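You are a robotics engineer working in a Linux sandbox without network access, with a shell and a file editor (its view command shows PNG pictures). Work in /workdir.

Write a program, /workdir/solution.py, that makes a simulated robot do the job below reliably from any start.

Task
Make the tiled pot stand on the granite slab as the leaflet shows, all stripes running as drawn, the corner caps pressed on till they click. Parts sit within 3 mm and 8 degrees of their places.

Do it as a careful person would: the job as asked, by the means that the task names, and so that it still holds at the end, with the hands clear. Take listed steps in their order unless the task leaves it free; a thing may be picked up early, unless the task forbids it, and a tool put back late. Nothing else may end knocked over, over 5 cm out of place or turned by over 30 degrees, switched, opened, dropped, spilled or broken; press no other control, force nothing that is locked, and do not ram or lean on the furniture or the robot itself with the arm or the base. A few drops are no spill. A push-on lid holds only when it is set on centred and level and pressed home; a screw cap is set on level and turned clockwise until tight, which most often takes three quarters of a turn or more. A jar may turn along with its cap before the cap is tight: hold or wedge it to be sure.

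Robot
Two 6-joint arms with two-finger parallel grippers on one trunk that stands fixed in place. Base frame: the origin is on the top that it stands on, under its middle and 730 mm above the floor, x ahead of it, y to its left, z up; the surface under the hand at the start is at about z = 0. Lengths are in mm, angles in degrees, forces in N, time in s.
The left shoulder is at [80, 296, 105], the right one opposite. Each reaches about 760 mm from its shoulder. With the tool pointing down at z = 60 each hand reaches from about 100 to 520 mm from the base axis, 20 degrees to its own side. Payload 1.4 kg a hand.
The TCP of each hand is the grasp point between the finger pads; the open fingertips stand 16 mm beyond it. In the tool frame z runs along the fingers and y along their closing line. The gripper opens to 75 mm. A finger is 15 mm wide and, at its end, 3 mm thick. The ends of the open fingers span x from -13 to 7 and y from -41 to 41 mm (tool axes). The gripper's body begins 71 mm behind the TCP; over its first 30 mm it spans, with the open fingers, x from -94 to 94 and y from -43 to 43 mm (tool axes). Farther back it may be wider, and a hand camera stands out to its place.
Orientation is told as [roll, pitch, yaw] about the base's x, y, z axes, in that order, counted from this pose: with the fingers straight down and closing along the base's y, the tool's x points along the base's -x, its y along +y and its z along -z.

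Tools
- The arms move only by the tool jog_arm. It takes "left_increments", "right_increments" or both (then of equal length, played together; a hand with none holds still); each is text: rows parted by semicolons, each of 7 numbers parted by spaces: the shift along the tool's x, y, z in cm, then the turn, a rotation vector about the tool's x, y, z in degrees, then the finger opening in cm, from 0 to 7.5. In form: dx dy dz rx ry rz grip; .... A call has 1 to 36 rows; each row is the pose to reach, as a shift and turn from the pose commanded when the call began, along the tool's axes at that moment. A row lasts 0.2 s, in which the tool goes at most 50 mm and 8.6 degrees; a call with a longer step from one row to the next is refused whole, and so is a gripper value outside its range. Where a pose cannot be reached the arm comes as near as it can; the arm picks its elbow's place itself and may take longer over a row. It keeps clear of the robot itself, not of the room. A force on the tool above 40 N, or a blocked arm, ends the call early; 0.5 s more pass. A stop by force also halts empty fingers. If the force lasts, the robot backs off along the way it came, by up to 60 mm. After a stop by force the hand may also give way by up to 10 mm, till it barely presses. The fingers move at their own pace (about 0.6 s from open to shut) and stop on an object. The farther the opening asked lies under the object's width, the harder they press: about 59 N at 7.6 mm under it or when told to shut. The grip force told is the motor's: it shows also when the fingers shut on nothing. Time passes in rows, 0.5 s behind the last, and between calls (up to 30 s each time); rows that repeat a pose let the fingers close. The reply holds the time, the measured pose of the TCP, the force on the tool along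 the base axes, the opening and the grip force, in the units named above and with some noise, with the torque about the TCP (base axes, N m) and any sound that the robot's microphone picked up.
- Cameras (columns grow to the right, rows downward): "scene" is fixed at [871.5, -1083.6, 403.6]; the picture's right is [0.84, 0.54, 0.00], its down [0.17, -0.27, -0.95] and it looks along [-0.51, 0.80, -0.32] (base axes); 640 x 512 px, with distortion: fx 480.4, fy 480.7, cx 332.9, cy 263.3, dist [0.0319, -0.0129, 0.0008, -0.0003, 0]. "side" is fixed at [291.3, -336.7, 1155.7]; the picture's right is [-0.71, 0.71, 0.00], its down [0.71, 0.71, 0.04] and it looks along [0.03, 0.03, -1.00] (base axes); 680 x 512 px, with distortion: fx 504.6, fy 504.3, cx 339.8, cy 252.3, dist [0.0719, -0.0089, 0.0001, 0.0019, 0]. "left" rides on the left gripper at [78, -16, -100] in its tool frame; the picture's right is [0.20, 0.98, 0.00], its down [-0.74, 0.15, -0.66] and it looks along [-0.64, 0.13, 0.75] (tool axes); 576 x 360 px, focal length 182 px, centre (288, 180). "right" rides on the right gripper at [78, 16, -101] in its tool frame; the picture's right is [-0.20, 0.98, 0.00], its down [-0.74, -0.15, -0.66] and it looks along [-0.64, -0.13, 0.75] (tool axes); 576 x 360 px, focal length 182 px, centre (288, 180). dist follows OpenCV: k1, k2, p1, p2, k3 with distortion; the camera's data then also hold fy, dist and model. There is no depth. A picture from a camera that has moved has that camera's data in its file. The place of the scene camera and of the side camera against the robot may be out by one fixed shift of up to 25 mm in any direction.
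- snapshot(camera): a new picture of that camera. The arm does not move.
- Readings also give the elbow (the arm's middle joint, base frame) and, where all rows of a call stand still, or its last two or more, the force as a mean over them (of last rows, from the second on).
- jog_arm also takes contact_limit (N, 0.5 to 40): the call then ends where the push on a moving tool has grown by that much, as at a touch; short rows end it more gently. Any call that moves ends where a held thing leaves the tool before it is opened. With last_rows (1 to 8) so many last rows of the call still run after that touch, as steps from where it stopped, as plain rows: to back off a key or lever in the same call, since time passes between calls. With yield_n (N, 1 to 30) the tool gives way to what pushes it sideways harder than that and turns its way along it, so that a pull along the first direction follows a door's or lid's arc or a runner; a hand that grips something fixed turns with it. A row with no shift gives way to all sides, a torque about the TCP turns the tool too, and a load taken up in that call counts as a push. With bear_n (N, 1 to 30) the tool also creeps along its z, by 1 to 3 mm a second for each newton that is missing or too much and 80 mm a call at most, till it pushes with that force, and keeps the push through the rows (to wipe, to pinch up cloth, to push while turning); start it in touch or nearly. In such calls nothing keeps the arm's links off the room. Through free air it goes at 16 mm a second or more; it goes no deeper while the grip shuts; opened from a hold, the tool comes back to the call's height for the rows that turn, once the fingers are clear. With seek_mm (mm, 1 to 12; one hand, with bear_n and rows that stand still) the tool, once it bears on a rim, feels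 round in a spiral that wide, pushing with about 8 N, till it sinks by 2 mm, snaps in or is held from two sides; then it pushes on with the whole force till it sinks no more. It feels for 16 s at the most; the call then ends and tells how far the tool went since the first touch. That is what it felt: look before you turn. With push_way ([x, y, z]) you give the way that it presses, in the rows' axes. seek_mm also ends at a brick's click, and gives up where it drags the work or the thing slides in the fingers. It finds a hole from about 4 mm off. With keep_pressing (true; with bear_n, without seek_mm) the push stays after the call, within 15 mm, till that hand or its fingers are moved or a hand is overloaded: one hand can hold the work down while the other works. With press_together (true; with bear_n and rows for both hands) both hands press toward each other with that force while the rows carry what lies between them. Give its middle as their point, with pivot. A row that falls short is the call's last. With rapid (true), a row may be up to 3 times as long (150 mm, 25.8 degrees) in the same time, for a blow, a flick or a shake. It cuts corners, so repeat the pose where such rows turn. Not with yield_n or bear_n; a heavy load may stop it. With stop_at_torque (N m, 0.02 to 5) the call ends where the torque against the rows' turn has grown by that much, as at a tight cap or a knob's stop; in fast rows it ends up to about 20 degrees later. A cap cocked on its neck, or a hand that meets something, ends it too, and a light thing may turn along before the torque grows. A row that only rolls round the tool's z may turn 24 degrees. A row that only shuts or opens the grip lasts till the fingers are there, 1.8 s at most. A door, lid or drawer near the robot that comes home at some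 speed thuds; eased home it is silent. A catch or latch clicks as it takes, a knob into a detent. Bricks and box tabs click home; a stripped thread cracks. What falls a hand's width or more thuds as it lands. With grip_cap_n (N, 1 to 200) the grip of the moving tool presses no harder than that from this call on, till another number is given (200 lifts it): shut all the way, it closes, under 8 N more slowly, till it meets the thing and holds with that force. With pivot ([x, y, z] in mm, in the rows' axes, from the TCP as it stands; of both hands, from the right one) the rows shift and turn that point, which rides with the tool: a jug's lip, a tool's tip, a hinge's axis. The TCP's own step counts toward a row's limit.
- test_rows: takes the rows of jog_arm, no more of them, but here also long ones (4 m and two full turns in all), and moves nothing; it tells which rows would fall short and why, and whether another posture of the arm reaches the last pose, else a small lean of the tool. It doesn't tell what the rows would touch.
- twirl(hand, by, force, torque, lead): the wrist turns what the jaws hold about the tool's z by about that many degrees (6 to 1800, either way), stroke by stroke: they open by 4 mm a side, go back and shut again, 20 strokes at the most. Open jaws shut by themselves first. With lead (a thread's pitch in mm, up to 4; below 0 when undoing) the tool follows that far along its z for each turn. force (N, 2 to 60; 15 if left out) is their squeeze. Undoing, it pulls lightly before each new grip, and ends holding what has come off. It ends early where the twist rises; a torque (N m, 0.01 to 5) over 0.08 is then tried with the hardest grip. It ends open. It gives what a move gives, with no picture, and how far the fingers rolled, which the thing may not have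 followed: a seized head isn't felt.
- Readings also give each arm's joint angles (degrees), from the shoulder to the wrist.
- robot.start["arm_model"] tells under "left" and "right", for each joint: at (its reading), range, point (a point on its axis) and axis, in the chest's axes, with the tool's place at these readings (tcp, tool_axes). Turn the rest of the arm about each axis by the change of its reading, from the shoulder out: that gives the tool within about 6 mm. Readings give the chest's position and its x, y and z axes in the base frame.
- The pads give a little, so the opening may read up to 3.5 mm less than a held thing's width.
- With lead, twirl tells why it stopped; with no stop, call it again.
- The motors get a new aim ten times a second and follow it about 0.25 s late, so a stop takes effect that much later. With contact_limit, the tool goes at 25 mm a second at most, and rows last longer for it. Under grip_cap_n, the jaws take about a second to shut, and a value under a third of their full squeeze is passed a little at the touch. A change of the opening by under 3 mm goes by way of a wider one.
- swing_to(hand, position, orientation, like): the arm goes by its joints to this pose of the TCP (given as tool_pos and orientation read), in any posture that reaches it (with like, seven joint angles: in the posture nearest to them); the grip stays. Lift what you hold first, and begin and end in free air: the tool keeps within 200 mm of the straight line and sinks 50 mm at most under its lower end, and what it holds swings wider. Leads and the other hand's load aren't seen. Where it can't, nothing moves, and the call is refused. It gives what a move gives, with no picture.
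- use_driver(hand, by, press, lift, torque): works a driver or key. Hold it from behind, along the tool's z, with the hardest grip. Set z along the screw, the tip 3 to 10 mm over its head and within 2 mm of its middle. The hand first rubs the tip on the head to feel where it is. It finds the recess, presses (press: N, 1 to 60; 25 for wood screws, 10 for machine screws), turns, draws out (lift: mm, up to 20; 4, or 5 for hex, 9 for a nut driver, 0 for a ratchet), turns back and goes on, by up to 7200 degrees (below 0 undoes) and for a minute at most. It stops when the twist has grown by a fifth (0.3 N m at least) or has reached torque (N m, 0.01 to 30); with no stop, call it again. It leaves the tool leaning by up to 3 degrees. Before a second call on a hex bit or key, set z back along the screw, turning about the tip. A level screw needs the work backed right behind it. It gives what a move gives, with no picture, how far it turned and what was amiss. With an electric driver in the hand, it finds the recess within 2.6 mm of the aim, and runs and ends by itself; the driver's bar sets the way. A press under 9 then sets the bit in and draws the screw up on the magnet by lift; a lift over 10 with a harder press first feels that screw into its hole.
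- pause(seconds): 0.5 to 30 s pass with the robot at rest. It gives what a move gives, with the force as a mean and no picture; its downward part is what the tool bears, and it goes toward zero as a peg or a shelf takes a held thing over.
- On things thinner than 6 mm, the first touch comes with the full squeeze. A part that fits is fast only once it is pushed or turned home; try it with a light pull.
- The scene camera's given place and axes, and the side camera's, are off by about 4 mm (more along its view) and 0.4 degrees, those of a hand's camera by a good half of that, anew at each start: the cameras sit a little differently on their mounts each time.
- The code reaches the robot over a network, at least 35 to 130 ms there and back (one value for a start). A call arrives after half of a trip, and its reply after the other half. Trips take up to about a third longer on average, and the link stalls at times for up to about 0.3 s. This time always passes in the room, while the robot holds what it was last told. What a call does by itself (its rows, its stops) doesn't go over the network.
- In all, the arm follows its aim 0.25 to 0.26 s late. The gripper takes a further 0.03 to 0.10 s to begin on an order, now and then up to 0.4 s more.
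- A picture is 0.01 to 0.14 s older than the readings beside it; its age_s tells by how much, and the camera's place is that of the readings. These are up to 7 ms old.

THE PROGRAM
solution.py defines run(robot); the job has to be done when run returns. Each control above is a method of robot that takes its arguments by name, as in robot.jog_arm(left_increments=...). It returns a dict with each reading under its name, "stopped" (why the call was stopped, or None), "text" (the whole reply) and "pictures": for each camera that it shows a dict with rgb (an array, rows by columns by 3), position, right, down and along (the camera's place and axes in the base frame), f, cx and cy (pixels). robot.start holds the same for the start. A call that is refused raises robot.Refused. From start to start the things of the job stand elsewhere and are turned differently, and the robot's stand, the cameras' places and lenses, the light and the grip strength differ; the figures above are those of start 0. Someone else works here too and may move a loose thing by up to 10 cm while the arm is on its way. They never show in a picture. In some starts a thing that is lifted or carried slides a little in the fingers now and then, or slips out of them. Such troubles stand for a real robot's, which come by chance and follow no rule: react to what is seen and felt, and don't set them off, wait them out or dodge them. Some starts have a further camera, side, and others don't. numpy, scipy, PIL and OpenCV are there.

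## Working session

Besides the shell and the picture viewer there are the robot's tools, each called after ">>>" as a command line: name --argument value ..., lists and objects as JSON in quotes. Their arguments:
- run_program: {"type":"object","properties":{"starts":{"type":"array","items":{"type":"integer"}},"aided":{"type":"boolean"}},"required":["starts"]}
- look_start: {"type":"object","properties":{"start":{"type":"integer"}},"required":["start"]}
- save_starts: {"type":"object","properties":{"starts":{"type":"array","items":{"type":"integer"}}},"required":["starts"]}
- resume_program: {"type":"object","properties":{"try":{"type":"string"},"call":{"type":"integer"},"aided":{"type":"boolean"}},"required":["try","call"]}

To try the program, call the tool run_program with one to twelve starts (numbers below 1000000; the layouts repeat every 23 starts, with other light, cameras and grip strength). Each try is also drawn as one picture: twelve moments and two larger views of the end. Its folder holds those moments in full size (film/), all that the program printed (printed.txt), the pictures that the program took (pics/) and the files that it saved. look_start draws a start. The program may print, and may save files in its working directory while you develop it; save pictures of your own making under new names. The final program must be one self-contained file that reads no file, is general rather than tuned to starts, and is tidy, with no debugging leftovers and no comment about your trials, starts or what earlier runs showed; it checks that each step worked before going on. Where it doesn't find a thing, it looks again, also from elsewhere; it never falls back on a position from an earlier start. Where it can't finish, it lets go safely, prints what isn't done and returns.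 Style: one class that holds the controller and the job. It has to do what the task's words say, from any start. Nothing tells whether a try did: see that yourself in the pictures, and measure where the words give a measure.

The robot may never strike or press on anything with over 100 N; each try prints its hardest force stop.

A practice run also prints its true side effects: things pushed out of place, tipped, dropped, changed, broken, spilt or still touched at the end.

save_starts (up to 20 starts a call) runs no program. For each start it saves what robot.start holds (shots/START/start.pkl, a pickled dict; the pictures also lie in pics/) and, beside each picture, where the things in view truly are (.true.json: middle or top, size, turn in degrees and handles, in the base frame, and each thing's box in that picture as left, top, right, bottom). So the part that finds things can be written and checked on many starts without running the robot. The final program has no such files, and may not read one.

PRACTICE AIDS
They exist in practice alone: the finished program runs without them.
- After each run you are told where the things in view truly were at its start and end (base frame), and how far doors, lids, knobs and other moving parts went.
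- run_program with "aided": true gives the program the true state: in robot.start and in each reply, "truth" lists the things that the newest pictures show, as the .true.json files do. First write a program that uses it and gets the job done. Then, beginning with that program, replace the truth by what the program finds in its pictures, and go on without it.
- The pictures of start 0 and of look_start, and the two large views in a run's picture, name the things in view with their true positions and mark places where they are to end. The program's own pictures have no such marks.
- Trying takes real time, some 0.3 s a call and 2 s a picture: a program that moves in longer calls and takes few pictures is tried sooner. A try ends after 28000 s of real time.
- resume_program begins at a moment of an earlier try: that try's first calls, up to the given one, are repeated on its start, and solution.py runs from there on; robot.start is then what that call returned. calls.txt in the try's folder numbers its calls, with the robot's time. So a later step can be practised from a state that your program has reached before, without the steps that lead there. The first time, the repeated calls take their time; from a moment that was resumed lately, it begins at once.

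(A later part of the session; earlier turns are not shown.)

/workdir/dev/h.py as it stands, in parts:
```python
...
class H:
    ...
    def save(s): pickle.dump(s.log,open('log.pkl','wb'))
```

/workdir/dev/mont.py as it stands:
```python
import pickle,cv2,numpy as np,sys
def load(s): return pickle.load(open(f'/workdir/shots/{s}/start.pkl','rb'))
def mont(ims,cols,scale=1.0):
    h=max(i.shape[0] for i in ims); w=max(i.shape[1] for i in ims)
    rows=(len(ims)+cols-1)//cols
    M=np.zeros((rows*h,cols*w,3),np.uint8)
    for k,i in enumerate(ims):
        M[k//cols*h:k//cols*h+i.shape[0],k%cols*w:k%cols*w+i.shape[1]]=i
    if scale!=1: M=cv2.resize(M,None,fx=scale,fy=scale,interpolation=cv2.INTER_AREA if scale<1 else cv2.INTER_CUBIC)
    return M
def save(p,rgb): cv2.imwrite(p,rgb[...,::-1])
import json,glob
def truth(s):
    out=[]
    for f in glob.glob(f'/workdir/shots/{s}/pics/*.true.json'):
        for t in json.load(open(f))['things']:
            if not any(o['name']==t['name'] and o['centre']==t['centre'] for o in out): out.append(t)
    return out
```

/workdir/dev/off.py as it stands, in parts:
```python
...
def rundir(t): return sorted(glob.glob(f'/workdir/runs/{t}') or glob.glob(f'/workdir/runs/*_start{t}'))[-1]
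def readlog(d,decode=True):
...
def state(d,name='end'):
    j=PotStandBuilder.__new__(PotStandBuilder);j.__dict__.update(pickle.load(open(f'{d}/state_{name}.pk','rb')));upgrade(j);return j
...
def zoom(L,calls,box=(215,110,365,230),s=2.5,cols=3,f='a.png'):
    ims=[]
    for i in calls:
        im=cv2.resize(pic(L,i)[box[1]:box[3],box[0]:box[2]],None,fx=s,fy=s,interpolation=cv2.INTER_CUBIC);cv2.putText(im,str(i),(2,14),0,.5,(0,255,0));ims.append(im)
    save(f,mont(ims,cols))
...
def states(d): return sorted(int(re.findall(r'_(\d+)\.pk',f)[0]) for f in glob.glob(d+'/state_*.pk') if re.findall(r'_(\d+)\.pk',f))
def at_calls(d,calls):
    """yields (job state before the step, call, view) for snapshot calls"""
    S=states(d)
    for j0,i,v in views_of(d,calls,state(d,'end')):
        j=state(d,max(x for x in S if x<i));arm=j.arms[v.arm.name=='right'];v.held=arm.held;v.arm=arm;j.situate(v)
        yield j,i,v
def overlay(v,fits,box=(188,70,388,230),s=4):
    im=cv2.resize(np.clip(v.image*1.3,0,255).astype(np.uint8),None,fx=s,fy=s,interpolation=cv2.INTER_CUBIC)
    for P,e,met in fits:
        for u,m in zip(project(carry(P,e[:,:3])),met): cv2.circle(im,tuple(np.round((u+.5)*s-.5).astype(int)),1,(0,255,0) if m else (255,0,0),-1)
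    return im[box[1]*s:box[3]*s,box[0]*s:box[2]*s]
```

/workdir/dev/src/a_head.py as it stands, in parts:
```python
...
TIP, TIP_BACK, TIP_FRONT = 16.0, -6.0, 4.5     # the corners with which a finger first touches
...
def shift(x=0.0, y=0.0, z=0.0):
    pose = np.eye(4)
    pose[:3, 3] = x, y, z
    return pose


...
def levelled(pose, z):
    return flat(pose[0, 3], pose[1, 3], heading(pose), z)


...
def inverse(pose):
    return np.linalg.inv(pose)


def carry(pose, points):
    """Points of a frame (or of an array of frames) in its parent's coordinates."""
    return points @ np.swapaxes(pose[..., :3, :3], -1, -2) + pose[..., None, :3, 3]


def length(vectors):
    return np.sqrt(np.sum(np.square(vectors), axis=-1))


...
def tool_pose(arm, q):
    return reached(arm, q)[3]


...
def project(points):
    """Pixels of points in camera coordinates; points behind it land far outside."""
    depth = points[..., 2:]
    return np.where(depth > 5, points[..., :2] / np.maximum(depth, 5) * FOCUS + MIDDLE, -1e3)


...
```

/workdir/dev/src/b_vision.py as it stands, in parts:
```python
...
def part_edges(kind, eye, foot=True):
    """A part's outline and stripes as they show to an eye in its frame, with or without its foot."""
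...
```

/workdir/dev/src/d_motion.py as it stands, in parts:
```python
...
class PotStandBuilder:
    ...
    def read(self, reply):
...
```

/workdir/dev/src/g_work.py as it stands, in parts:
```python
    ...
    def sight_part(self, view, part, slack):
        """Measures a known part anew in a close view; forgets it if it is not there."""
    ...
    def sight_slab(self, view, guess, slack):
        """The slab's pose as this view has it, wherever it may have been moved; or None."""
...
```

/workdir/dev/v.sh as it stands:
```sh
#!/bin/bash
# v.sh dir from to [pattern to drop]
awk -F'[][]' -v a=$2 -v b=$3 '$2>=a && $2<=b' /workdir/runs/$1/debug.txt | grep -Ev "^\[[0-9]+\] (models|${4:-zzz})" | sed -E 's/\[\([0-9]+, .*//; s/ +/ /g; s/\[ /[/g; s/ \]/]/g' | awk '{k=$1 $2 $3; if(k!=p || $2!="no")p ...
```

View /workdir/dev/a.png

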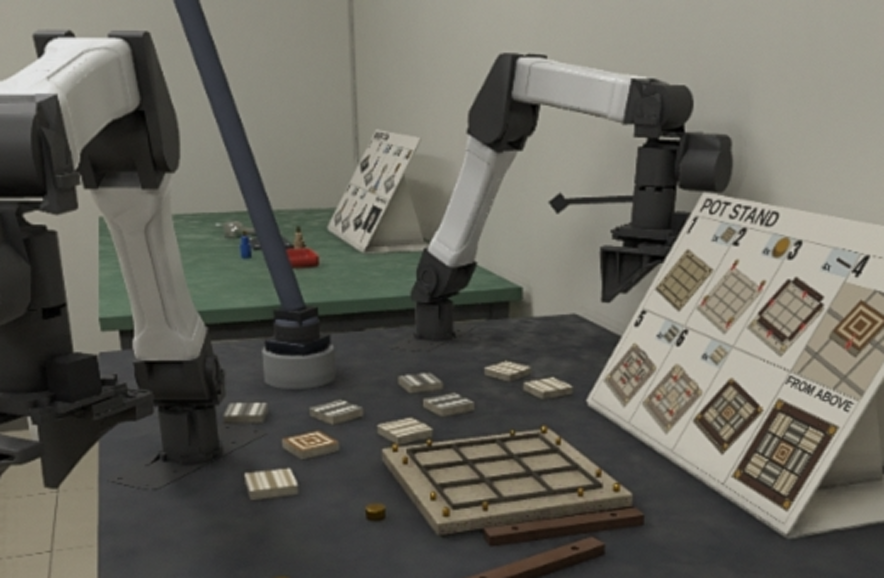

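```bash
cd /workdir/dev; python3 -c "
from off import *
L=readlog(rundir('011_start2'),False);zoom(L,[152,154,168,172,208,212,214,222,270],(88,0,488,300),.95)"
```

```text
(no output)
```

View /workdir/dev/a.png

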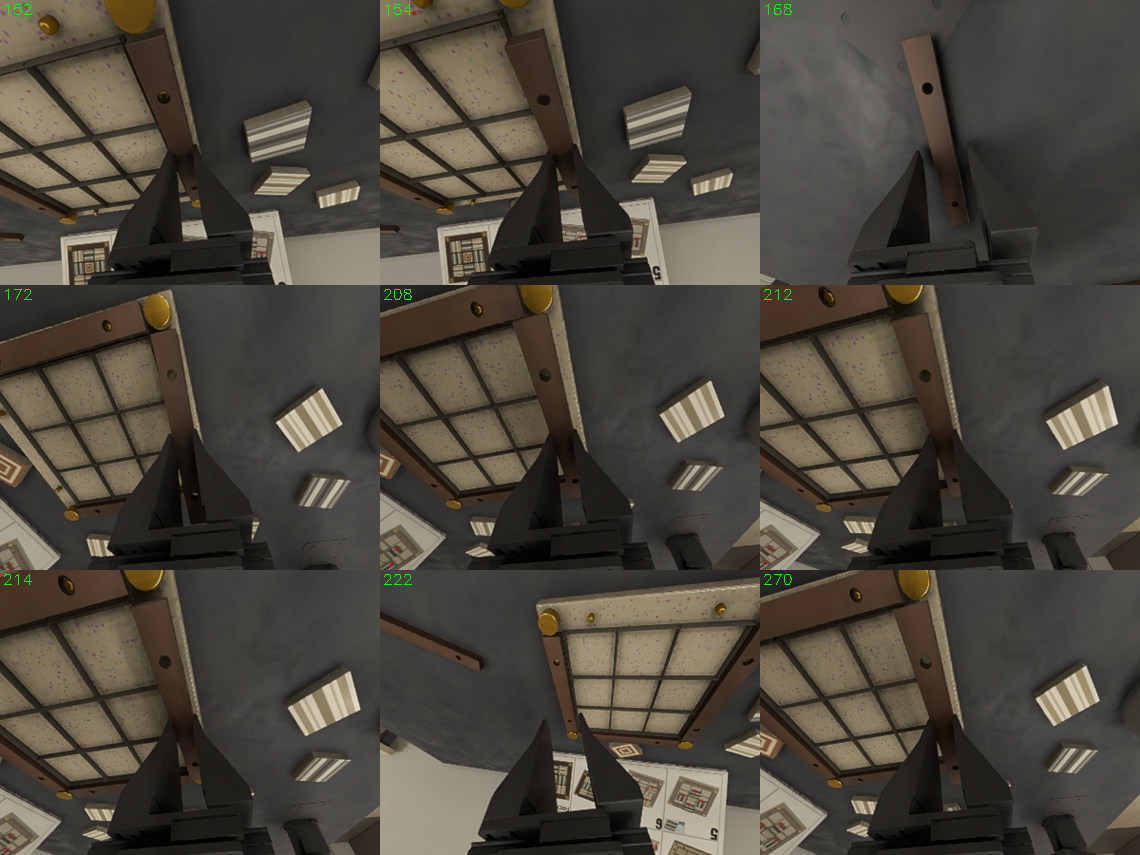

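```bash
cd /workdir/dev; echo ---3; ./v.sh 011_start3 120 300 'descend|slab \[|held|opened|closed|part |pick miss' | cut -c1-110 | awk 'NR<=48'; echo ---16; ./v.sh 011_start16 200 400 'descend|slab \[|held|opened|closed|part |pick miss|search' | cut -c1-110 | head -30
```

```text
---3
[121] drag cap right [741.71 -434.23] [-169.61 -11.45 0.] 46.00
[123] drag cap right [730.45 -426.75] [-169.52 -12.73 0.] 46.00
[127] pressed [3.2 -0.6 -0.2] [-5.19 -122.42 -112.15] [-165.26 -13.36 -10.16] [-169.52 -12.73 0.]
[129] drag cap right [728.71 -428.63] [-169.56 -12.19 0.] 46.00
[133] pressed [3.2 0.4 1.6] [-13.22 -113.36 -113.95] [-160.69 -13.52 -2.38] [-169.56 -12.19 0.]
[135] choose cap right [560.98 -436.36] tilt 22.00 5.78
[146] MISS cap 0 [-1.32 -4.53 37.64 -0.57 -0.83 -0.94] [-2.5 0.7 -0.8]
[148] MISS cap 1 [0.15 1.72 6.61 0.23 0.26 0.33] [3. 0.3 -0.7]
[150] MISS cap 2 [1.53 -0.52 0.06 -0.08 0.02 0.1] [4.5 1. 1.4]
[153] JUDGE cap [0.88 -0.12 -0.14 0.07 -0.08 0.] 1.00 1.00 True
[156] heard snap 4
[156] pressed [-0.7 -0.9 7.7] [1.25 0.27 2.65] [0.8 -1.16 -2.58] (0, 0, 0)
[157] choose strip right [696.09 -368.54] tilt 46.00 -39.33
[161] choose strip right [397.27 -400.39] tilt 0.00 3.22
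[170] MISS strip 0 [-2.74 -0.71 31.47 0.22 -0.41 -0.89] [1.3 0.6 0.3]
[172] MISS strip 1 [0.19 0.1 12.5 0. -0.12 0.38] [-0.7 -1.2 0.6]
[174] MISS strip 2 [0.12 -0.84 1.48 0.05 0.23 0.06] [0.7 -1.5 5.9]
[177] JUDGE strip [-0.19 0.58 0.63 0.01 0.11 0.02] 0.78 0.73 True
[177] choose strip right [532.21 -336.25] tilt 12.00 4.09
[185] MISS strip 0 [-3.74 -0.33 26.76 0.95 1.29 0.38] [2.2 0.8 -0.1]
[187] MISS strip 1 [-0.16 0.34 12.69 0.11 -0.11 -0.] [0.1 -0.2 1.1]
[189] MISS strip 2 [0.14 0.79 0.68 -0.19 0.1 0.16] [1.1 0.9 6.1]
[192] JUDGE strip [0.6 -1.18 0.54 -0.02 -0.31 0.27] 0.72 0.48 False
[192] JUDGE strip [-0.7 -1.33 1.81 -2.9 -0.12 0.23] 0.68 0.38 False
[196] JUDGE strip [0.15 -1.47 0.76 -0.01 -0.44 0.3] 0.69 0.63 True
[196] choose strip right [630.77 -336.14] tilt 31.00 7.35
[208] MISS strip 0 [-4.6 -1.64 23.34 1.38 1.08 -0.31] [2.3 -1.2 0.1]
[210] MISS strip 1 [-0.46 1.65 10.67 -0.05 0.25 0.15] [0.6 -0.5 0.6]
[212] slab sought None
[212] MISS strip 2 [0.42 0.16 5.7 -0.2 -0.05 -0.09] [-0.1 -2. 9.2]
[214] slab sought None
[214] MISS strip 3 [0.4 0.33 5.77 -0.13 -0.13 -0.08] [-0.4 -1.6 6.8]
[216] slab sought None
[216] MISS strip 4 [-0.21 0.32 5.63 -0.08 -0.02 0.1] [-1.6 -1.2 7.4]
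[217] stopped right None []
[218] slab sought None
[218] MISS strip 5 [0.77 -0.71 4.28 -0.62 -0.86 0.21] [-0.9 -0.2 6.8]
[221] slab sought None
[221] JUDGE strip [-0.2 -0.13 0.21 0.03 -0.03 0.44] 1.00 0.70 True
[221] choose strip right [690.88 -367.49] tilt 46.00 59.71
[226] drag strip left [415.16 -82.51] [-60.78 114.91 0.] 20.00
[227] no route left [-60. -10. 105. 84. 90. 0.] [53.28 40.9 68.51 50.16 93.99 -77.18]
[227] drag strip left [415.16 -82.51] [-60.78 114.91 0.] 20.00
[227] no route left [-60. -10. 105. 84. 90. 0.] [42.49 37.72 74.09 47.39 90.41 92.62]
[227] drag strip left [415.16 -82.51] [-60.78 114.91 0.] 20.00
[227] no route left [-60. -10. 105. 84. 90. 0.] [49.08 36. 76.71 47.62 82.42 -109.47]
[227] drag strip left [415.16 -82.51] [-60.78 114.91 0.] 20.00
[227] no route left [-60. -10. 105. 84. 90. 0.] [39.35 46.57 58.73 56.45 79.46 61.15]
---16
[204] MISS strip 0 [5.07 1.92 35.83 0.12 -0.06 -0.19] [0.5 -0.6 0.1]
[206] MISS strip 1 [2.89 -1.59 11.11 -0.29 -0.75 -0.39] [0.7 -0.9 0.6]
[208] slab sought None
[208] MISS strip 2 [-0.88 0.21 3.13 -0.06 0.8 0.21] [-0.1 -0.8 4.4]
[211] JUDGE strip [-0.11 0.09 -0.15 0.03 -0.08 0.07] 0.99 0.71 True
[219] drag strip right [745.59 -383.19] [-168.72 20.84 0.] 46.00
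[223] pressed [2.2 0.4 -0.6] [-5.86 -121.81 -110.98] [-163.31 20.13 -10.53] [-168.72 20.84 0.]
[246] no route left [15. -10. 105. 84. 90. 0.] [-123.93 -3.77 94.52 79.25 85.34 88.19]
[248] no route left [79.87 19.78 82.79 53.38 66. 97.11] [-105. -10. 105. 84. 90. 0.]
[254] no route left [15. -10. 105. 84. 90. 0.] [-114.34 -0.15 99.97 84.7 75.03 63.64]
[256] choose strip right [382.85 -310.12] tilt 12.00 -95.07
[256] no route left [63.67 46.49 49.47 53.64 97.16 -111.44] [-105. -10. 105. 84. 90. 0.]
[269] no route right [40.97 0.48 104.23 68.75 94.07 -66.92] [82.92 26.62 62.38 79.78 78.69 96.06]
[286] no route left [15. -10. 105. 84. 90. 0.] [-114.34 -0.15 99.97 84.7 75.03 63.64]
[292] no route left [42.79 49.34 45.54 57.07 75.86 93.8] [-105. -10. 105. 84. 90. 0.]
[307] drag strip right [746.7 -386.55] [-168.62 21.61 0.] 46.00
[311] pressed [2. 1. 0.] [-4.17 -120.56 -111.17] [-162.32 21.76 -9.5] [-168.62 21.61 0.]
[332] drag strip right [745.19 -387.] [-168.6 21.77 0.] 46.00
[336] pressed [2.7 -0.1 -1.2] [-7.29 -122.41 -111.63] [-164.28 20.06 -10.51] [-168.6 21.77 0.]
[359] no route left [15. -10. 105. 84. 90. 0.] [-122.8 -8.13 102.54 79.83 78.36 48.39]
[361] no route left [79.87 19.78 82.79 53.38 66. 97.11] [-114.34 -0.15 99.97 84.7 75.03 63.64]
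[363] no route left [40.25 -11.74 111.45 72.28 110.95 -102.67] [-122.8 -8.13 102.54 79.83 78.36 48.39]
[374] Traceback (most recent call last):
[375] cpu 294.42 rss 534
```

```bash
cd /workdir/dev; ./v.sh 011_start16 219 226 | cut -c1-150;./v.sh 011_start16 307 313 | cut -c1-150;  ./v.sh 011_start3 121 135 | cut -c1-150; sed -n '220,228p' ../runs/011_start16/calls.txt | cut -c1-100; python3 -c "
from off import *
L=readlog(rundir('011_start16'),False);c=[i for i in list(range(219,227))+list(range(307,314)) if L[i][0]=='snapshot'];print(c);zoom(L,c,(88,0,488,300),.95)"
```

```text
[219] search strip right 4.02 13
[219] drag strip right [745.59 -383.19] [-168.72 20.84 0.] 46.00
[221] part strip [-0.39 -0.26 -0.17 -0.02 0.07 -0.02] z -1.71 1.00 0.99
[222] descend [0.18 -0.22 -1.28 -3.3 0.32 0.14] [0.17 0.79 0.28 0.78 0.37 0.32] [0.9 -0.3 1.7]
[223] pressed [2.2 0.4 -0.6] [-5.86 -121.81 -110.98] [-163.31 20.13 -10.53] [-168.72 20.84 0.]
[225] part strip [0.13 -1.08 3.19 0.04 -0.03 -3.84] z 1.48 0.07 0.00
[307] search strip right 4.29 15
[307] drag strip right [746.7 -386.55] [-168.62 21.61 0.] 46.00
[309] part strip [0.7 3.18 -1.25 -0.12 0.24 0.35] z -2.44 1.00 0.99
[310] descend [0.08 0.16 -1.98 -3.94 -0.09 0.02] [0.17 0.79 0.28 0.78 0.37 0.32] [2.5 -0.7 1.6]
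[311] pressed [2. 1. 0.] [-4.17 -120.56 -111.17] [-162.32 21.76 -9.5] [-168.62 21.61 0.]
[313] part strip [-2.1 -3.14 2.95 0.11 -0.32 -3.75] z 0.53 0.05 0.00
[121] part cap [6.13 -1.5 0.98 -0.01 -0.01 0.] z -0.24 0.38 0.79
[121] drag cap right [741.71 -434.23] [-169.61 -11.45 0.] 46.00
[123] part cap [-3.98 0.36 -3.64 -0.04 0.07 -0.] z -0.49 0.18 0.33
[123] drag cap right [730.45 -426.75] [-169.52 -12.73 0.] 46.00
[125] part cap [1.23 -4.65 -1.93 -0.01 0.02 -0.] z -1.76 0.94 1.00
[126] descend [0.12 -0.1 -2. -4.72 0.23 0.01] [0.17 0.98 0.8 0.98 0.39 0.31] [5. -1.5 1.6]
[127] pressed [3.2 -0.6 -0.2] [-5.19 -122.42 -112.15] [-165.26 -13.36 -10.16] [-169.52 -12.73 0.]
[129] part cap [-0. 0. 1.76 -0.05 -0.03 0.] z 0.00 0.00 0.00
[129] drag cap right [728.71 -428.63] [-169.56 -12.19 0.] 46.00
[131] part cap [3.68 0.23 1.28 0.04 -0.01 0.] z 0.21 0.96 1.00
[132] descend [0.12 -1.04 -1.04 -5.31 0.23 -0.36] [0.17 0.64 0.8 0.98 0.39 0.31] [4.6 -0.7 3.]
[133] pressed [3.2 0.4 1.6] [-13.22 -113.36 -113.95] [-160.69 -13.52 -2.38] [-169.56 -12.19 0.]
[135] part cap [-4.2 0.9 -0.36 -0.08 0.03 -0.] z -0.15 0.38 0.54
[135] choose cap right [560.98 -436.36] tilt 22.00 5.78
220 488.3 s jog_arm
221 488.4 s snapshot
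222 491.5 s jog_arm
223 495.9 s jog_arm
224 498.3 s jog_arm
225 498.4 s snapshot
226 503.8 s jog_arm
227 503.8 s snapshot
228 511.5 s jog_arm
[219, 221, 225, 307, 309, 313]
```

View /workdir/dev/a.png

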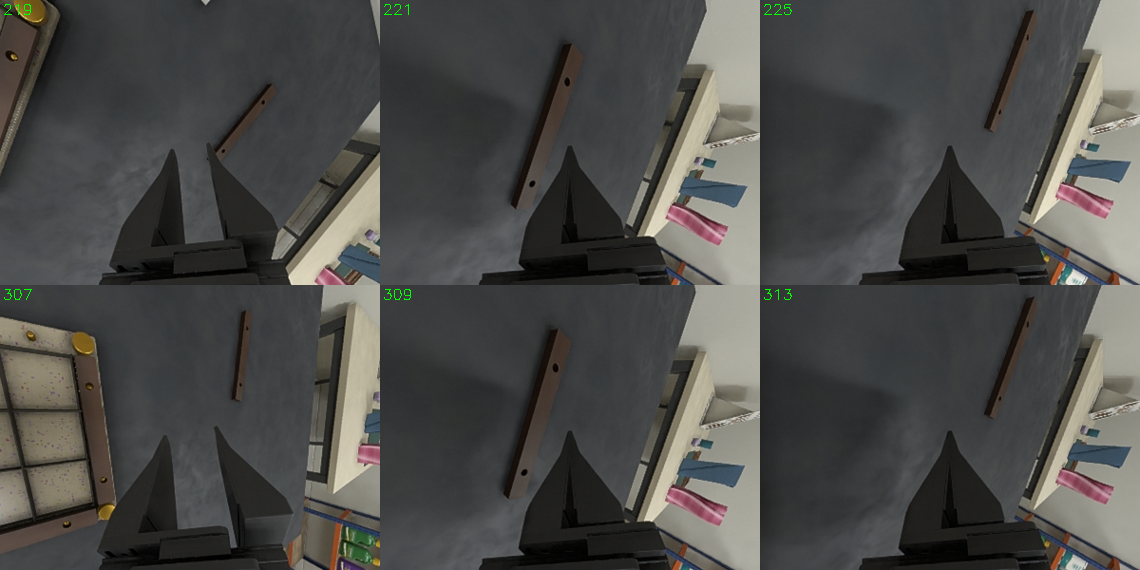

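```bash
cd /workdir/dev; cat > t43.py <<'E'
from off import *
for run,calls in (('011_start16',(221,309,334)),('011_start3',(125,131))):
    d=rundir(run);L=readlog(d,False)
    for j,i,v in at_calls(d,calls):
        p=min(j.parts,key=lambda p:length((p.pose-v.tool)[:2,3]));j.sight_part(v,p,6);arm=v.arm;P=levelled(p.pose,p.pose[2,3])
        print('hover tip',(v.tool@shift(z=TIP)-P)[:3,3],v.q.round(1), 'toolz',v.tool[:3,2])
        for k in (1,2):
            j.read(L[i+k][2]);print('   tip',(tool_pose(arm,arm.q)@shift(z=TIP)-P)[:3,3],arm.q.round(1),arm.force)
E
python3 t43.py | grep -v part
```

```text
[0] heard snap 5
[0] heard snap 6
[0] heard snap 7
[0] heard snap 8
hover tip [-6.02 -1.62 45.09] [-11.6  63.2  40.3  32.1  87.9  89. ] toolz [ 0.7  -0.11 -0.7 ]
   tip [ 4.74 -2.14 11.43] [-11.5  65.5  45.2  22.3  87.8  89.4] [ 0.9 -0.3  1.7]
   tip [-163.1    20.01    2.73] [-12.9  29.2 113.9  -9.1  87.2  88.8] [ 2.2  0.4 -0.6]
hover tip [ 1.1  -4.75 48.67] [-11.7  64.   39.3  30.6  87.8  90.3] toolz [ 0.72 -0.12 -0.68]
   tip [ 4.96 -2.21 12.45] [-11.4  65.2  46.1  21.5  88.2  89.6] [ 2.5 -0.7  1.6]
   tip [-162.12   21.65    3.74] [-12.6  29.3 113.7  -8.8  87.4  89. ] [2. 1. 0.]
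hover tip [-0.3   1.65 49.75] [-11.5  64.2  37.9  32.5  88.   88.9] toolz [ 0.71 -0.11 -0.69]
   tip [ 3.56 -1.95 11.29] [-11.7  64.8  46.8  21.5  88.2  89.8] [ 0.9 -0.5  1.4]
   tip [-164.08   19.96    2.72] [-13.3  29.  114.2  -9.   87.2  88.8] [ 2.7 -0.1 -1.2]
[334] heard snap 5
[334] heard snap 6
[334] heard snap 7
hover tip [ 1.15  6.94 50.01] [-17.7  69.7  26.6  36.3  73.7  77.5] toolz [ 0.73  0.03 -0.69]
   tip [ 7.64 -3.42 13.2 ] [-18.6  71.1  33.6  26.2  72.7  77. ] [ 5.  -1.5  1.6]
   tip [-164.96  -13.37    3.17] [-27.5  33.9 104.4  -3.7  66.4  70.1] [ 3.2 -0.6 -0.2]
hover tip [-6.2   0.76 41.13] [-17.9  64.9  37.3  30.7  74.9  79.1] toolz [ 0.72  0.01 -0.69]
   tip [10.44 -3.99  9.13] [-17.8  69.2  38.2  22.3  75.1  80. ] [ 4.6 -0.7  3. ]
   tip [-160.13  -13.57   11.24] [-26.3  32.2 106.   -6.2  68.7  73.6] [3.2 0.4 1.6]
[131] heard snap 8
```

```bash
cd /workdir/dev; grep -c LOST ../runs/011*/debug.txt ../runs/009*/debug.txt | tr '\n' ' '; grep -h LOST ../runs/011*/debug.txt; ./v.sh 011_start3 221 226 | cut -c1-120; echo ---21; ./v.sh 011_start21 290 400 'descend|slab \[|held|opened|part |pick miss|search' | cut -c1-130 | head -50
```

```text
../runs/011_start1/debug.txt:0 ../runs/011_start13/debug.txt:1 ../runs/011_start16/debug.txt:0 ../runs/011_start2/debug.txt:0 ../runs/011_start21/debug.txt:0 ../runs/011_start3/debug.txt:0 ../runs/011_start4/debug.txt:0 ../runs/011_start6/debug.txt:1 ../runs/011_start8/debug.txt:0 ../runs/011_start9/debug.txt:0 ../runs/009_start17/debug.txt:0 ../runs/009_start2/debug.txt:0 ../runs/009_start4/debug.txt:0 ../runs/009_start6/debug.txt:0 [369] LOST cream 40.20 [405.4   6.3  69.9]
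[367] LOST grey 39.90 [308.1  29.3  73.7]
[221] slab [-0.04 -0.56 0.63 0.08 0.01 -0.1] 390 0.84 
[221] slab sought None
[221] JUDGE strip [-0.2 -0.13 0.21 0.03 -0.03 0.44] 1.00 0.70 True
[221] choose strip right [690.88 -367.49] tilt 46.00 59.71
[226] part strip [19.28 2.97 1.21 0.17 0.37 -2.68] z 0.43 0.23 0.04
[226] drag strip left [415.16 -82.51] [-60.78 114.91 0.] 20.00
---21
[293] pressed [-4.2 12.6 1.2] [-25.88 -83.82 -104.] [76.46 -112.46 -4.36] [102.77 -135.42 0.]
[295] choose grey left [154.48 329.4] tilt 40.00 82.81
[304] choose grey left [151.53 329.21] tilt 40.00 106.54
[313] choose grey left [151.71 329.04] tilt 40.00 131.44
[322] choose grey left [151.71 329.17] tilt 40.00 156.43
[331] choose grey left [151.66 329.07] tilt 40.00 181.40
[340] choose grey left [151.62 329.47] tilt 40.00 206.43
[349] choose grey left [151.81 329.19] tilt 40.00 231.47
[358] choose grey left [151.72 329.15] tilt 40.00 256.46
[367] choose grey left [151.59 329.11] tilt 40.00 281.44
[376] choose grey left [151.63 329.] tilt 40.00 306.44
[386] closed 46.90
[387] Traceback (most recent call last):
[387] spot [120. 480.]
[394] cpu 145.24 rss 547
```

```bash
cd /workdir/dev; ./v.sh 011_start21 283 314 | cut -c1-150;  python3 -c "
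from off import *
L=readlog(rundir('011_start21'),False);c=[i for i in list(range(288,303)) if L[i][0]=='snapshot'];print(c);zoom(L,c[:6],(88,0,488,300),.95)"
```

```text
[283] search grey left 0.41 14
[283] choose grey left [142.83 344.46] tilt 40.00 61.31
[285] part grey [-0.02 1.13 0.8 0.04 0. -0.25] z 0.73 0.92 0.97
[286] stopped left None ["left hand out of reach, approached as far as the arm can:row 12 (row 12: the arm would meet the robot's body; short by 4.0 m
[286] drag grey right [141.7 344.57] [102.77 -135.42 0.] 53.00
[291] part grey [-1.19 0.34 -1.35 0.06 0.16 0.21] z -0.62 0.99 0.96
[292] descend [0.1 -0. -1.34 -3.08 0.04 -0.11] [0.11 0.71 0.58 0.83 0.5 0.29] [-1. -0.3 1.1]
[293] pressed [-4.2 12.6 1.2] [-25.88 -83.82 -104.] [76.46 -112.46 -4.36] [102.77 -135.42 0.]
[295] part grey [-0. 0. 0.62 -0.01 -0.16 0.] z 0.00 0.00 0.06
[295] choose grey left [154.48 329.4] tilt 40.00 82.81
[298] part grey [-0.3 3.05 0.1 -0.14 0.1 -0.11] z 0.78 0.94 0.96
[299] descend [0.16 0.3 0.42 1.07 -0.24 0.09] [0.21 0.8 0.12 0.32 0.81 0.36] [0.4 0. 3.9]
[300] part grey [-0.23 -0.13 -0.69 0.04 0.07 0.08] z 0.09 0.91 0.93
[300] pick miss [0.31 2.01 4.73] [0.4 0. 3.9]
[301] descend [-0.16 0.21 0.59 1.23 -0.43 -0.3] [0.21 0.8 0.12 0.32 0.81 0.36] [-0.1 0.6 4.1]
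[302] part grey [0.06 -0.13 0.16 -0.05 0.02 -0.02] z 0.25 0.94 0.94
[302] pick miss [0.31 1.28 4.35] [-0.1 0.6 4.1]
[303] descend [-0.24 0.16 0.43 1.29 -0.4 -0.4] [0.21 0.8 0.12 0.32 0.81 0.36] [0.3 -1.1 5.8]
[304] part grey [-0.01 0.13 -0.12 0.01 0.01 -0.02] z 0.13 0.96 0.94
[304] pick miss [-0.18 2.15 4.93] [0.3 -1.1 5.8]
[304] choose grey left [151.53 329.21] tilt 40.00 106.54
[307] part grey [-0.03 0.09 1.12 -0. -0.12 0.27] z 1.25 0.94 0.97
[308] descend [-0.02 0.1 0.5 0.89 -0.3 -0.19] [0.21 0.8 0.12 0.32 0.81 0.36] [0. 0.5 4.3]
[309] part grey [0.12 -0.36 -0.78 -0.06 0.1 -0.24] z 0.48 0.94 0.94
[309] pick miss [0.24 1.17 3.85] [0. 0.5 4.3]
[310] descend [0.22 0.33 0.46 1.12 -0.26 -0.01] [0.21 0.8 0.12 0.32 0.81 0.36] [0.5 -0.6 3.8]
[311] part grey [-0.17 0.06 0.03 -0.01 -0.04 0.] z 0.51 0.95 0.95
[311] pick miss [0.59 1.47 4.22] [0.5 -0.6 3.8]
[312] descend [-0.06 0.28 0.37 1.02 -0.17 -0.21] [0.21 0.8 0.12 0.32 0.81 0.36] [-0.2 -0.6 5.]
[313] part grey [-0.07 0.01 -0.13 -0. -0. -0.01] z 0.38 0.96 0.95
[313] pick miss [-0.33 1.66 3.78] [-0.2 -0.6 5.]
[313] choose grey left [151.71 329.04] tilt 40.00 131.44
[291, 295, 298, 300, 302]
```

View /workdir/dev/a.png

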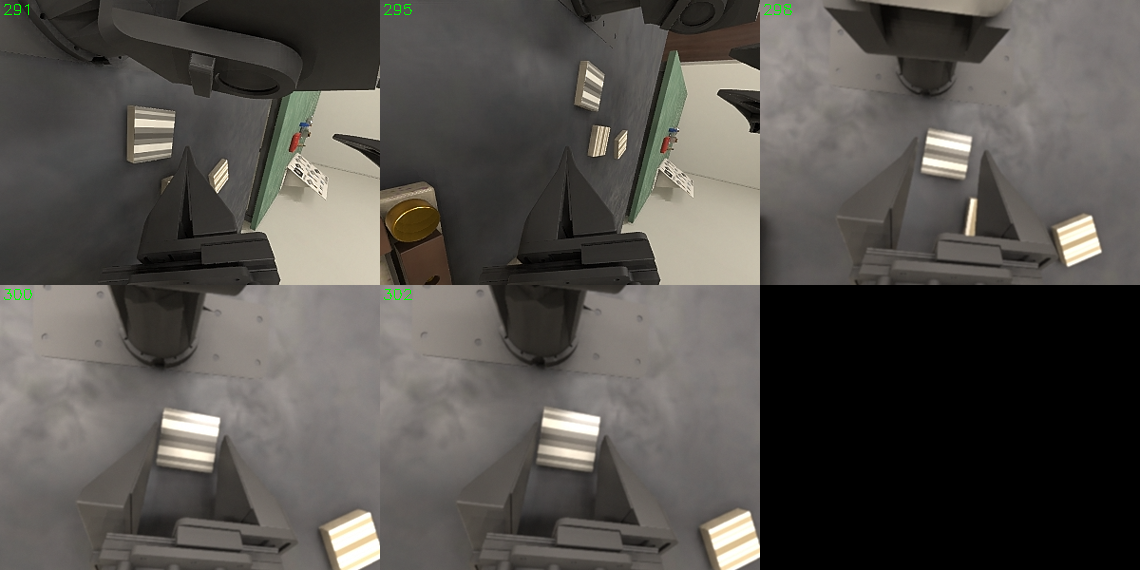

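```bash
cd /workdir/dev; for s in 4 8; do echo --$s; n=$(grep -m1 SUSPECT ../runs/011_start$s/debug.txt | grep -o '^\[[0-9]*' | tr -d '['); echo first suspect $n; ./v.sh 011_start$s $((n-12)) $((n+14)) 'descend|slab \[|held|opened|closed|part |pick miss' | cut -c1-100 | grep -v "True" | head -36; done
```

```text
--4
first suspect 354
[343] MISS cream 2 [-0.05 -0.18 1.28 0.13 -0.07 0.19] [0.4 0. 5.9]
[348] slab sought (array([-0.57, -0.19, 0.78, -0.15, 0.33, -0.02]), np.int64(1406), np.float64(0.921
[348] JUDGE strip [-1.54 -2.23 0.12 0.3 0.1 -0.05] 0.81 0.53 False
[348] JUDGE strip [-0.1 -1.58 1.08 9. 1.32 1.19] 0.84 0.53 False
[348] JUDGE strip [-2.42 2.52 0.32 -0.33 0.16 0.24] 0.66 0.63 False
[348] JUDGE strip [-6.12 5.55 5.98 -9.99 4.89 -3.33] 0.74 0.72 False
[348] JUDGE grey [1.49 1.28 1.7 1.12 6.27 -3.92] 0.74 0.95 False
[348] JUDGE grey [3.05 0.1 0.89 1.1 -0.68 0.43] 0.92 0.94 False
[348] JUDGE grey [3.25 1.25 1.06 0.26 -0.12 0.16] 0.84 0.96 False
[348] JUDGE grey [-0.58 -1.01 2.64 -3.18 -12.3 -1.53] 0.95 0.92 False
[350] JUDGE strip [1.25 -1.15 -0.2 0.19 -0.1 -0.09] 0.92 0.50 False
[350] JUDGE strip [1.37 -2.18 0.54 3.47 -0.58 -1.06] 0.92 0.52 False
[350] JUDGE strip [0.88 1.79 -0.11 -0.29 -0.11 0.19] 0.84 0.00 False
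[350] JUDGE strip [1.37 0.63 0.52 -10.12 0.66 -0.18] 0.89 0.00 False
[350] JUDGE grey [1.84 1.26 1.58 1.11 4.74 -2.81] 0.85 0.96 False
[350] JUDGE grey [3.04 0.98 1.09 0.58 -0.2 0.23] 0.92 0.95 False
[350] JUDGE grey [0. -0.54 1.07 4.5 0.4 0.12] 0.41 0.43 False
[350] JUDGE grey [0.22 0.06 -0.02 1.02 -5.35 1.32] 0.99 0.93 False
[352] JUDGE strip [-25.87 -4.35 0.62 0.03 0.12 -0.34] 0.51 0.40 False
[352] JUDGE strip [-27.72 -3.07 7.22 1.08 1.52 -1.06] 0.51 0.39 False
[352] JUDGE grey [3.06 0.3 0.92 1. -0.56 0.04] 0.83 0.84 False
[352] JUDGE grey [1.09 -1.39 3.84 -2.57 -0.14 0.07] 0.78 0.97 False
[352] JUDGE grey [-3.32 -0.03 0.9 0.23 1.11 0.36] 0.87 0.92 False
[354] JUDGE strip [-2.2 -2.11 -0.21 0.18 -0.04 0.02] 0.91 0.00 False
[354] JUDGE strip [-2.54 -0.85 -0.23 7.23 -0.27 -0.73] 0.93 0.00 False
[354] JUDGE grey [-0.68 -0.46 0.87 -2.02 10.15 0.89] 0.84 0.94 False
[354] JUDGE grey [-1.32 1.21 1.9 1.22 -6.97 4.16] 0.85 0.97 False
[354] SUSPECT strip [89.5 -0.]
[354] SUSPECT grey [0. 52.]
[354] SUSPECT grey [-0. -52.]
[356] slab sought (array([0.36, -2.47, 0.95, -0.15, 0.26, -0.33]), np.int64(1090), np.float64(0.8927
[358] JUDGE grey [1.49 0.84 1.34 0.74 5.66 -3.55] 0.74 0.97 False
[362] pressed [-1.8 -2.3 -0.5] [2.9 7.68 4.71] [-2.87 7.69 -4.71] [-3.07 10.56 0.]
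[364] JUDGE grey [-0.83 -0.84 1.37 -2.18 2.83 0.62] 0.96 0.97 False
[368] pressed [1.5 1.8 0.3] [2.4 5.57 1.16] [-5.61 -2.31 -1.16] [-10.12 -8.16 0.]
--8
first suspect 406
[395] MISS cream 2 [-0.34 0.11 0.61 -0.31 -0.04 0.11] [-0.1 -0.4 3.7]
[400] JUDGE strip [1.17 -2.05 0.13 0.25 -0.12 0.29] 0.65 0.57 False
[400] JUDGE strip [-9.87 -8.06 8.87 9.47 5.7 4.42] 0.58 0.99 False
[400] JUDGE grey [-2.35 -0.08 1.3 -0.48 0.71 -0.08] 0.97 0.88 False
[400] JUDGE grey [-2.53 1.12 1.73 0.68 -0.55 0.07] 0.85 0.93 False
[400] JUDGE grey [-3.06 -0.6 0.56 -0.57 -0.29 -0.13] 0.83 0.94 False
[402] JUDGE grey [-3.25 0.27 0.01 0.19 -0.39 0.44] 0.83 0.93 False
[402] JUDGE grey [-3.35 -0.29 0.3 -0.8 0.5 0.39] 0.95 0.92 False
[404] JUDGE grey [-3.27 0.9 0.43 0.1 -0.07 0.79] 0.80 0.98 False
[404] JUDGE grey [2.03 -1.73 2.02 -1.14 4.95 3.15] 0.88 0.95 False
[406] JUDGE grey [2.56 1.33 2.04 0.84 4.65 -2.08] 0.80 0.94 False
[406] JUDGE grey [-3.33 -0.71 0.52 -0.52 0.33 0.38] 0.82 0.94 False
[406] SUSPECT grey [52. -0.]
[406] SUSPECT grey [-0. -52.]
[408] JUDGE grey [-2.62 1.09 1.43 0.61 -0.18 -0.] 0.87 0.93 False
[412] pressed [1.7 -0.9 1.2] [-6.2 1.02 0.9] [0.37 6.27 -0.9] [-3.43 10.45 0.]
[414] JUDGE grey [3.3 0.43 1.18 1.01 -0.43 0.13] 0.95 0.94 False
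[418] pressed [-1.1 0.5 -0.3] [-2.72 -13.38 6.47] [11.64 -7.13 -6.47] [11.13 -6.72 0.]
```

```bash
cd /workdir/dev; cat > t44.py <<'E'
from off import *
import off; off.debug=lambda *a:0
import collections
V=[]
for run,calls in (('011_start4',(348,350,352,354)),('011_start8',(400,402,404,406))):
    d=rundir(run)
    for j,i,v in at_calls(d,calls):
        j=state(d,min(x for x in states(d) if x>i));pl=j.placed+[Record(kind=s.kind,pose=s.pose) for s in j.slots];j.placed=pl
        v.held=None;sl=j.sight_slab(v,j.slab,6);V.append((run,i,v,sl,pl))
pickle.dump(V,open('insp.pkl','wb'))
ims=[]
for run,i,v,sl,pl in V[:4]:
    c=project(carry(inverse(v.camera)@sl,np.array([[0,0,20.]])))[0].astype(int);x,y=np.clip(c-(110,90),0,(356,180))
    fits=[]
    for p in pl:
        e=part_edges(p.kind,(inverse(sl@p.pose)@v.camera)[:3,3],False);fits.append((inverse(v.camera)@sl@p.pose,e,np.ones(len(e),bool)))
    ims.append(overlay(v,fits,(x,y,x+220,y+180),3))
save('a.png',mont(ims,2))
E
python3 t44.py
```

```text
(no output)
```

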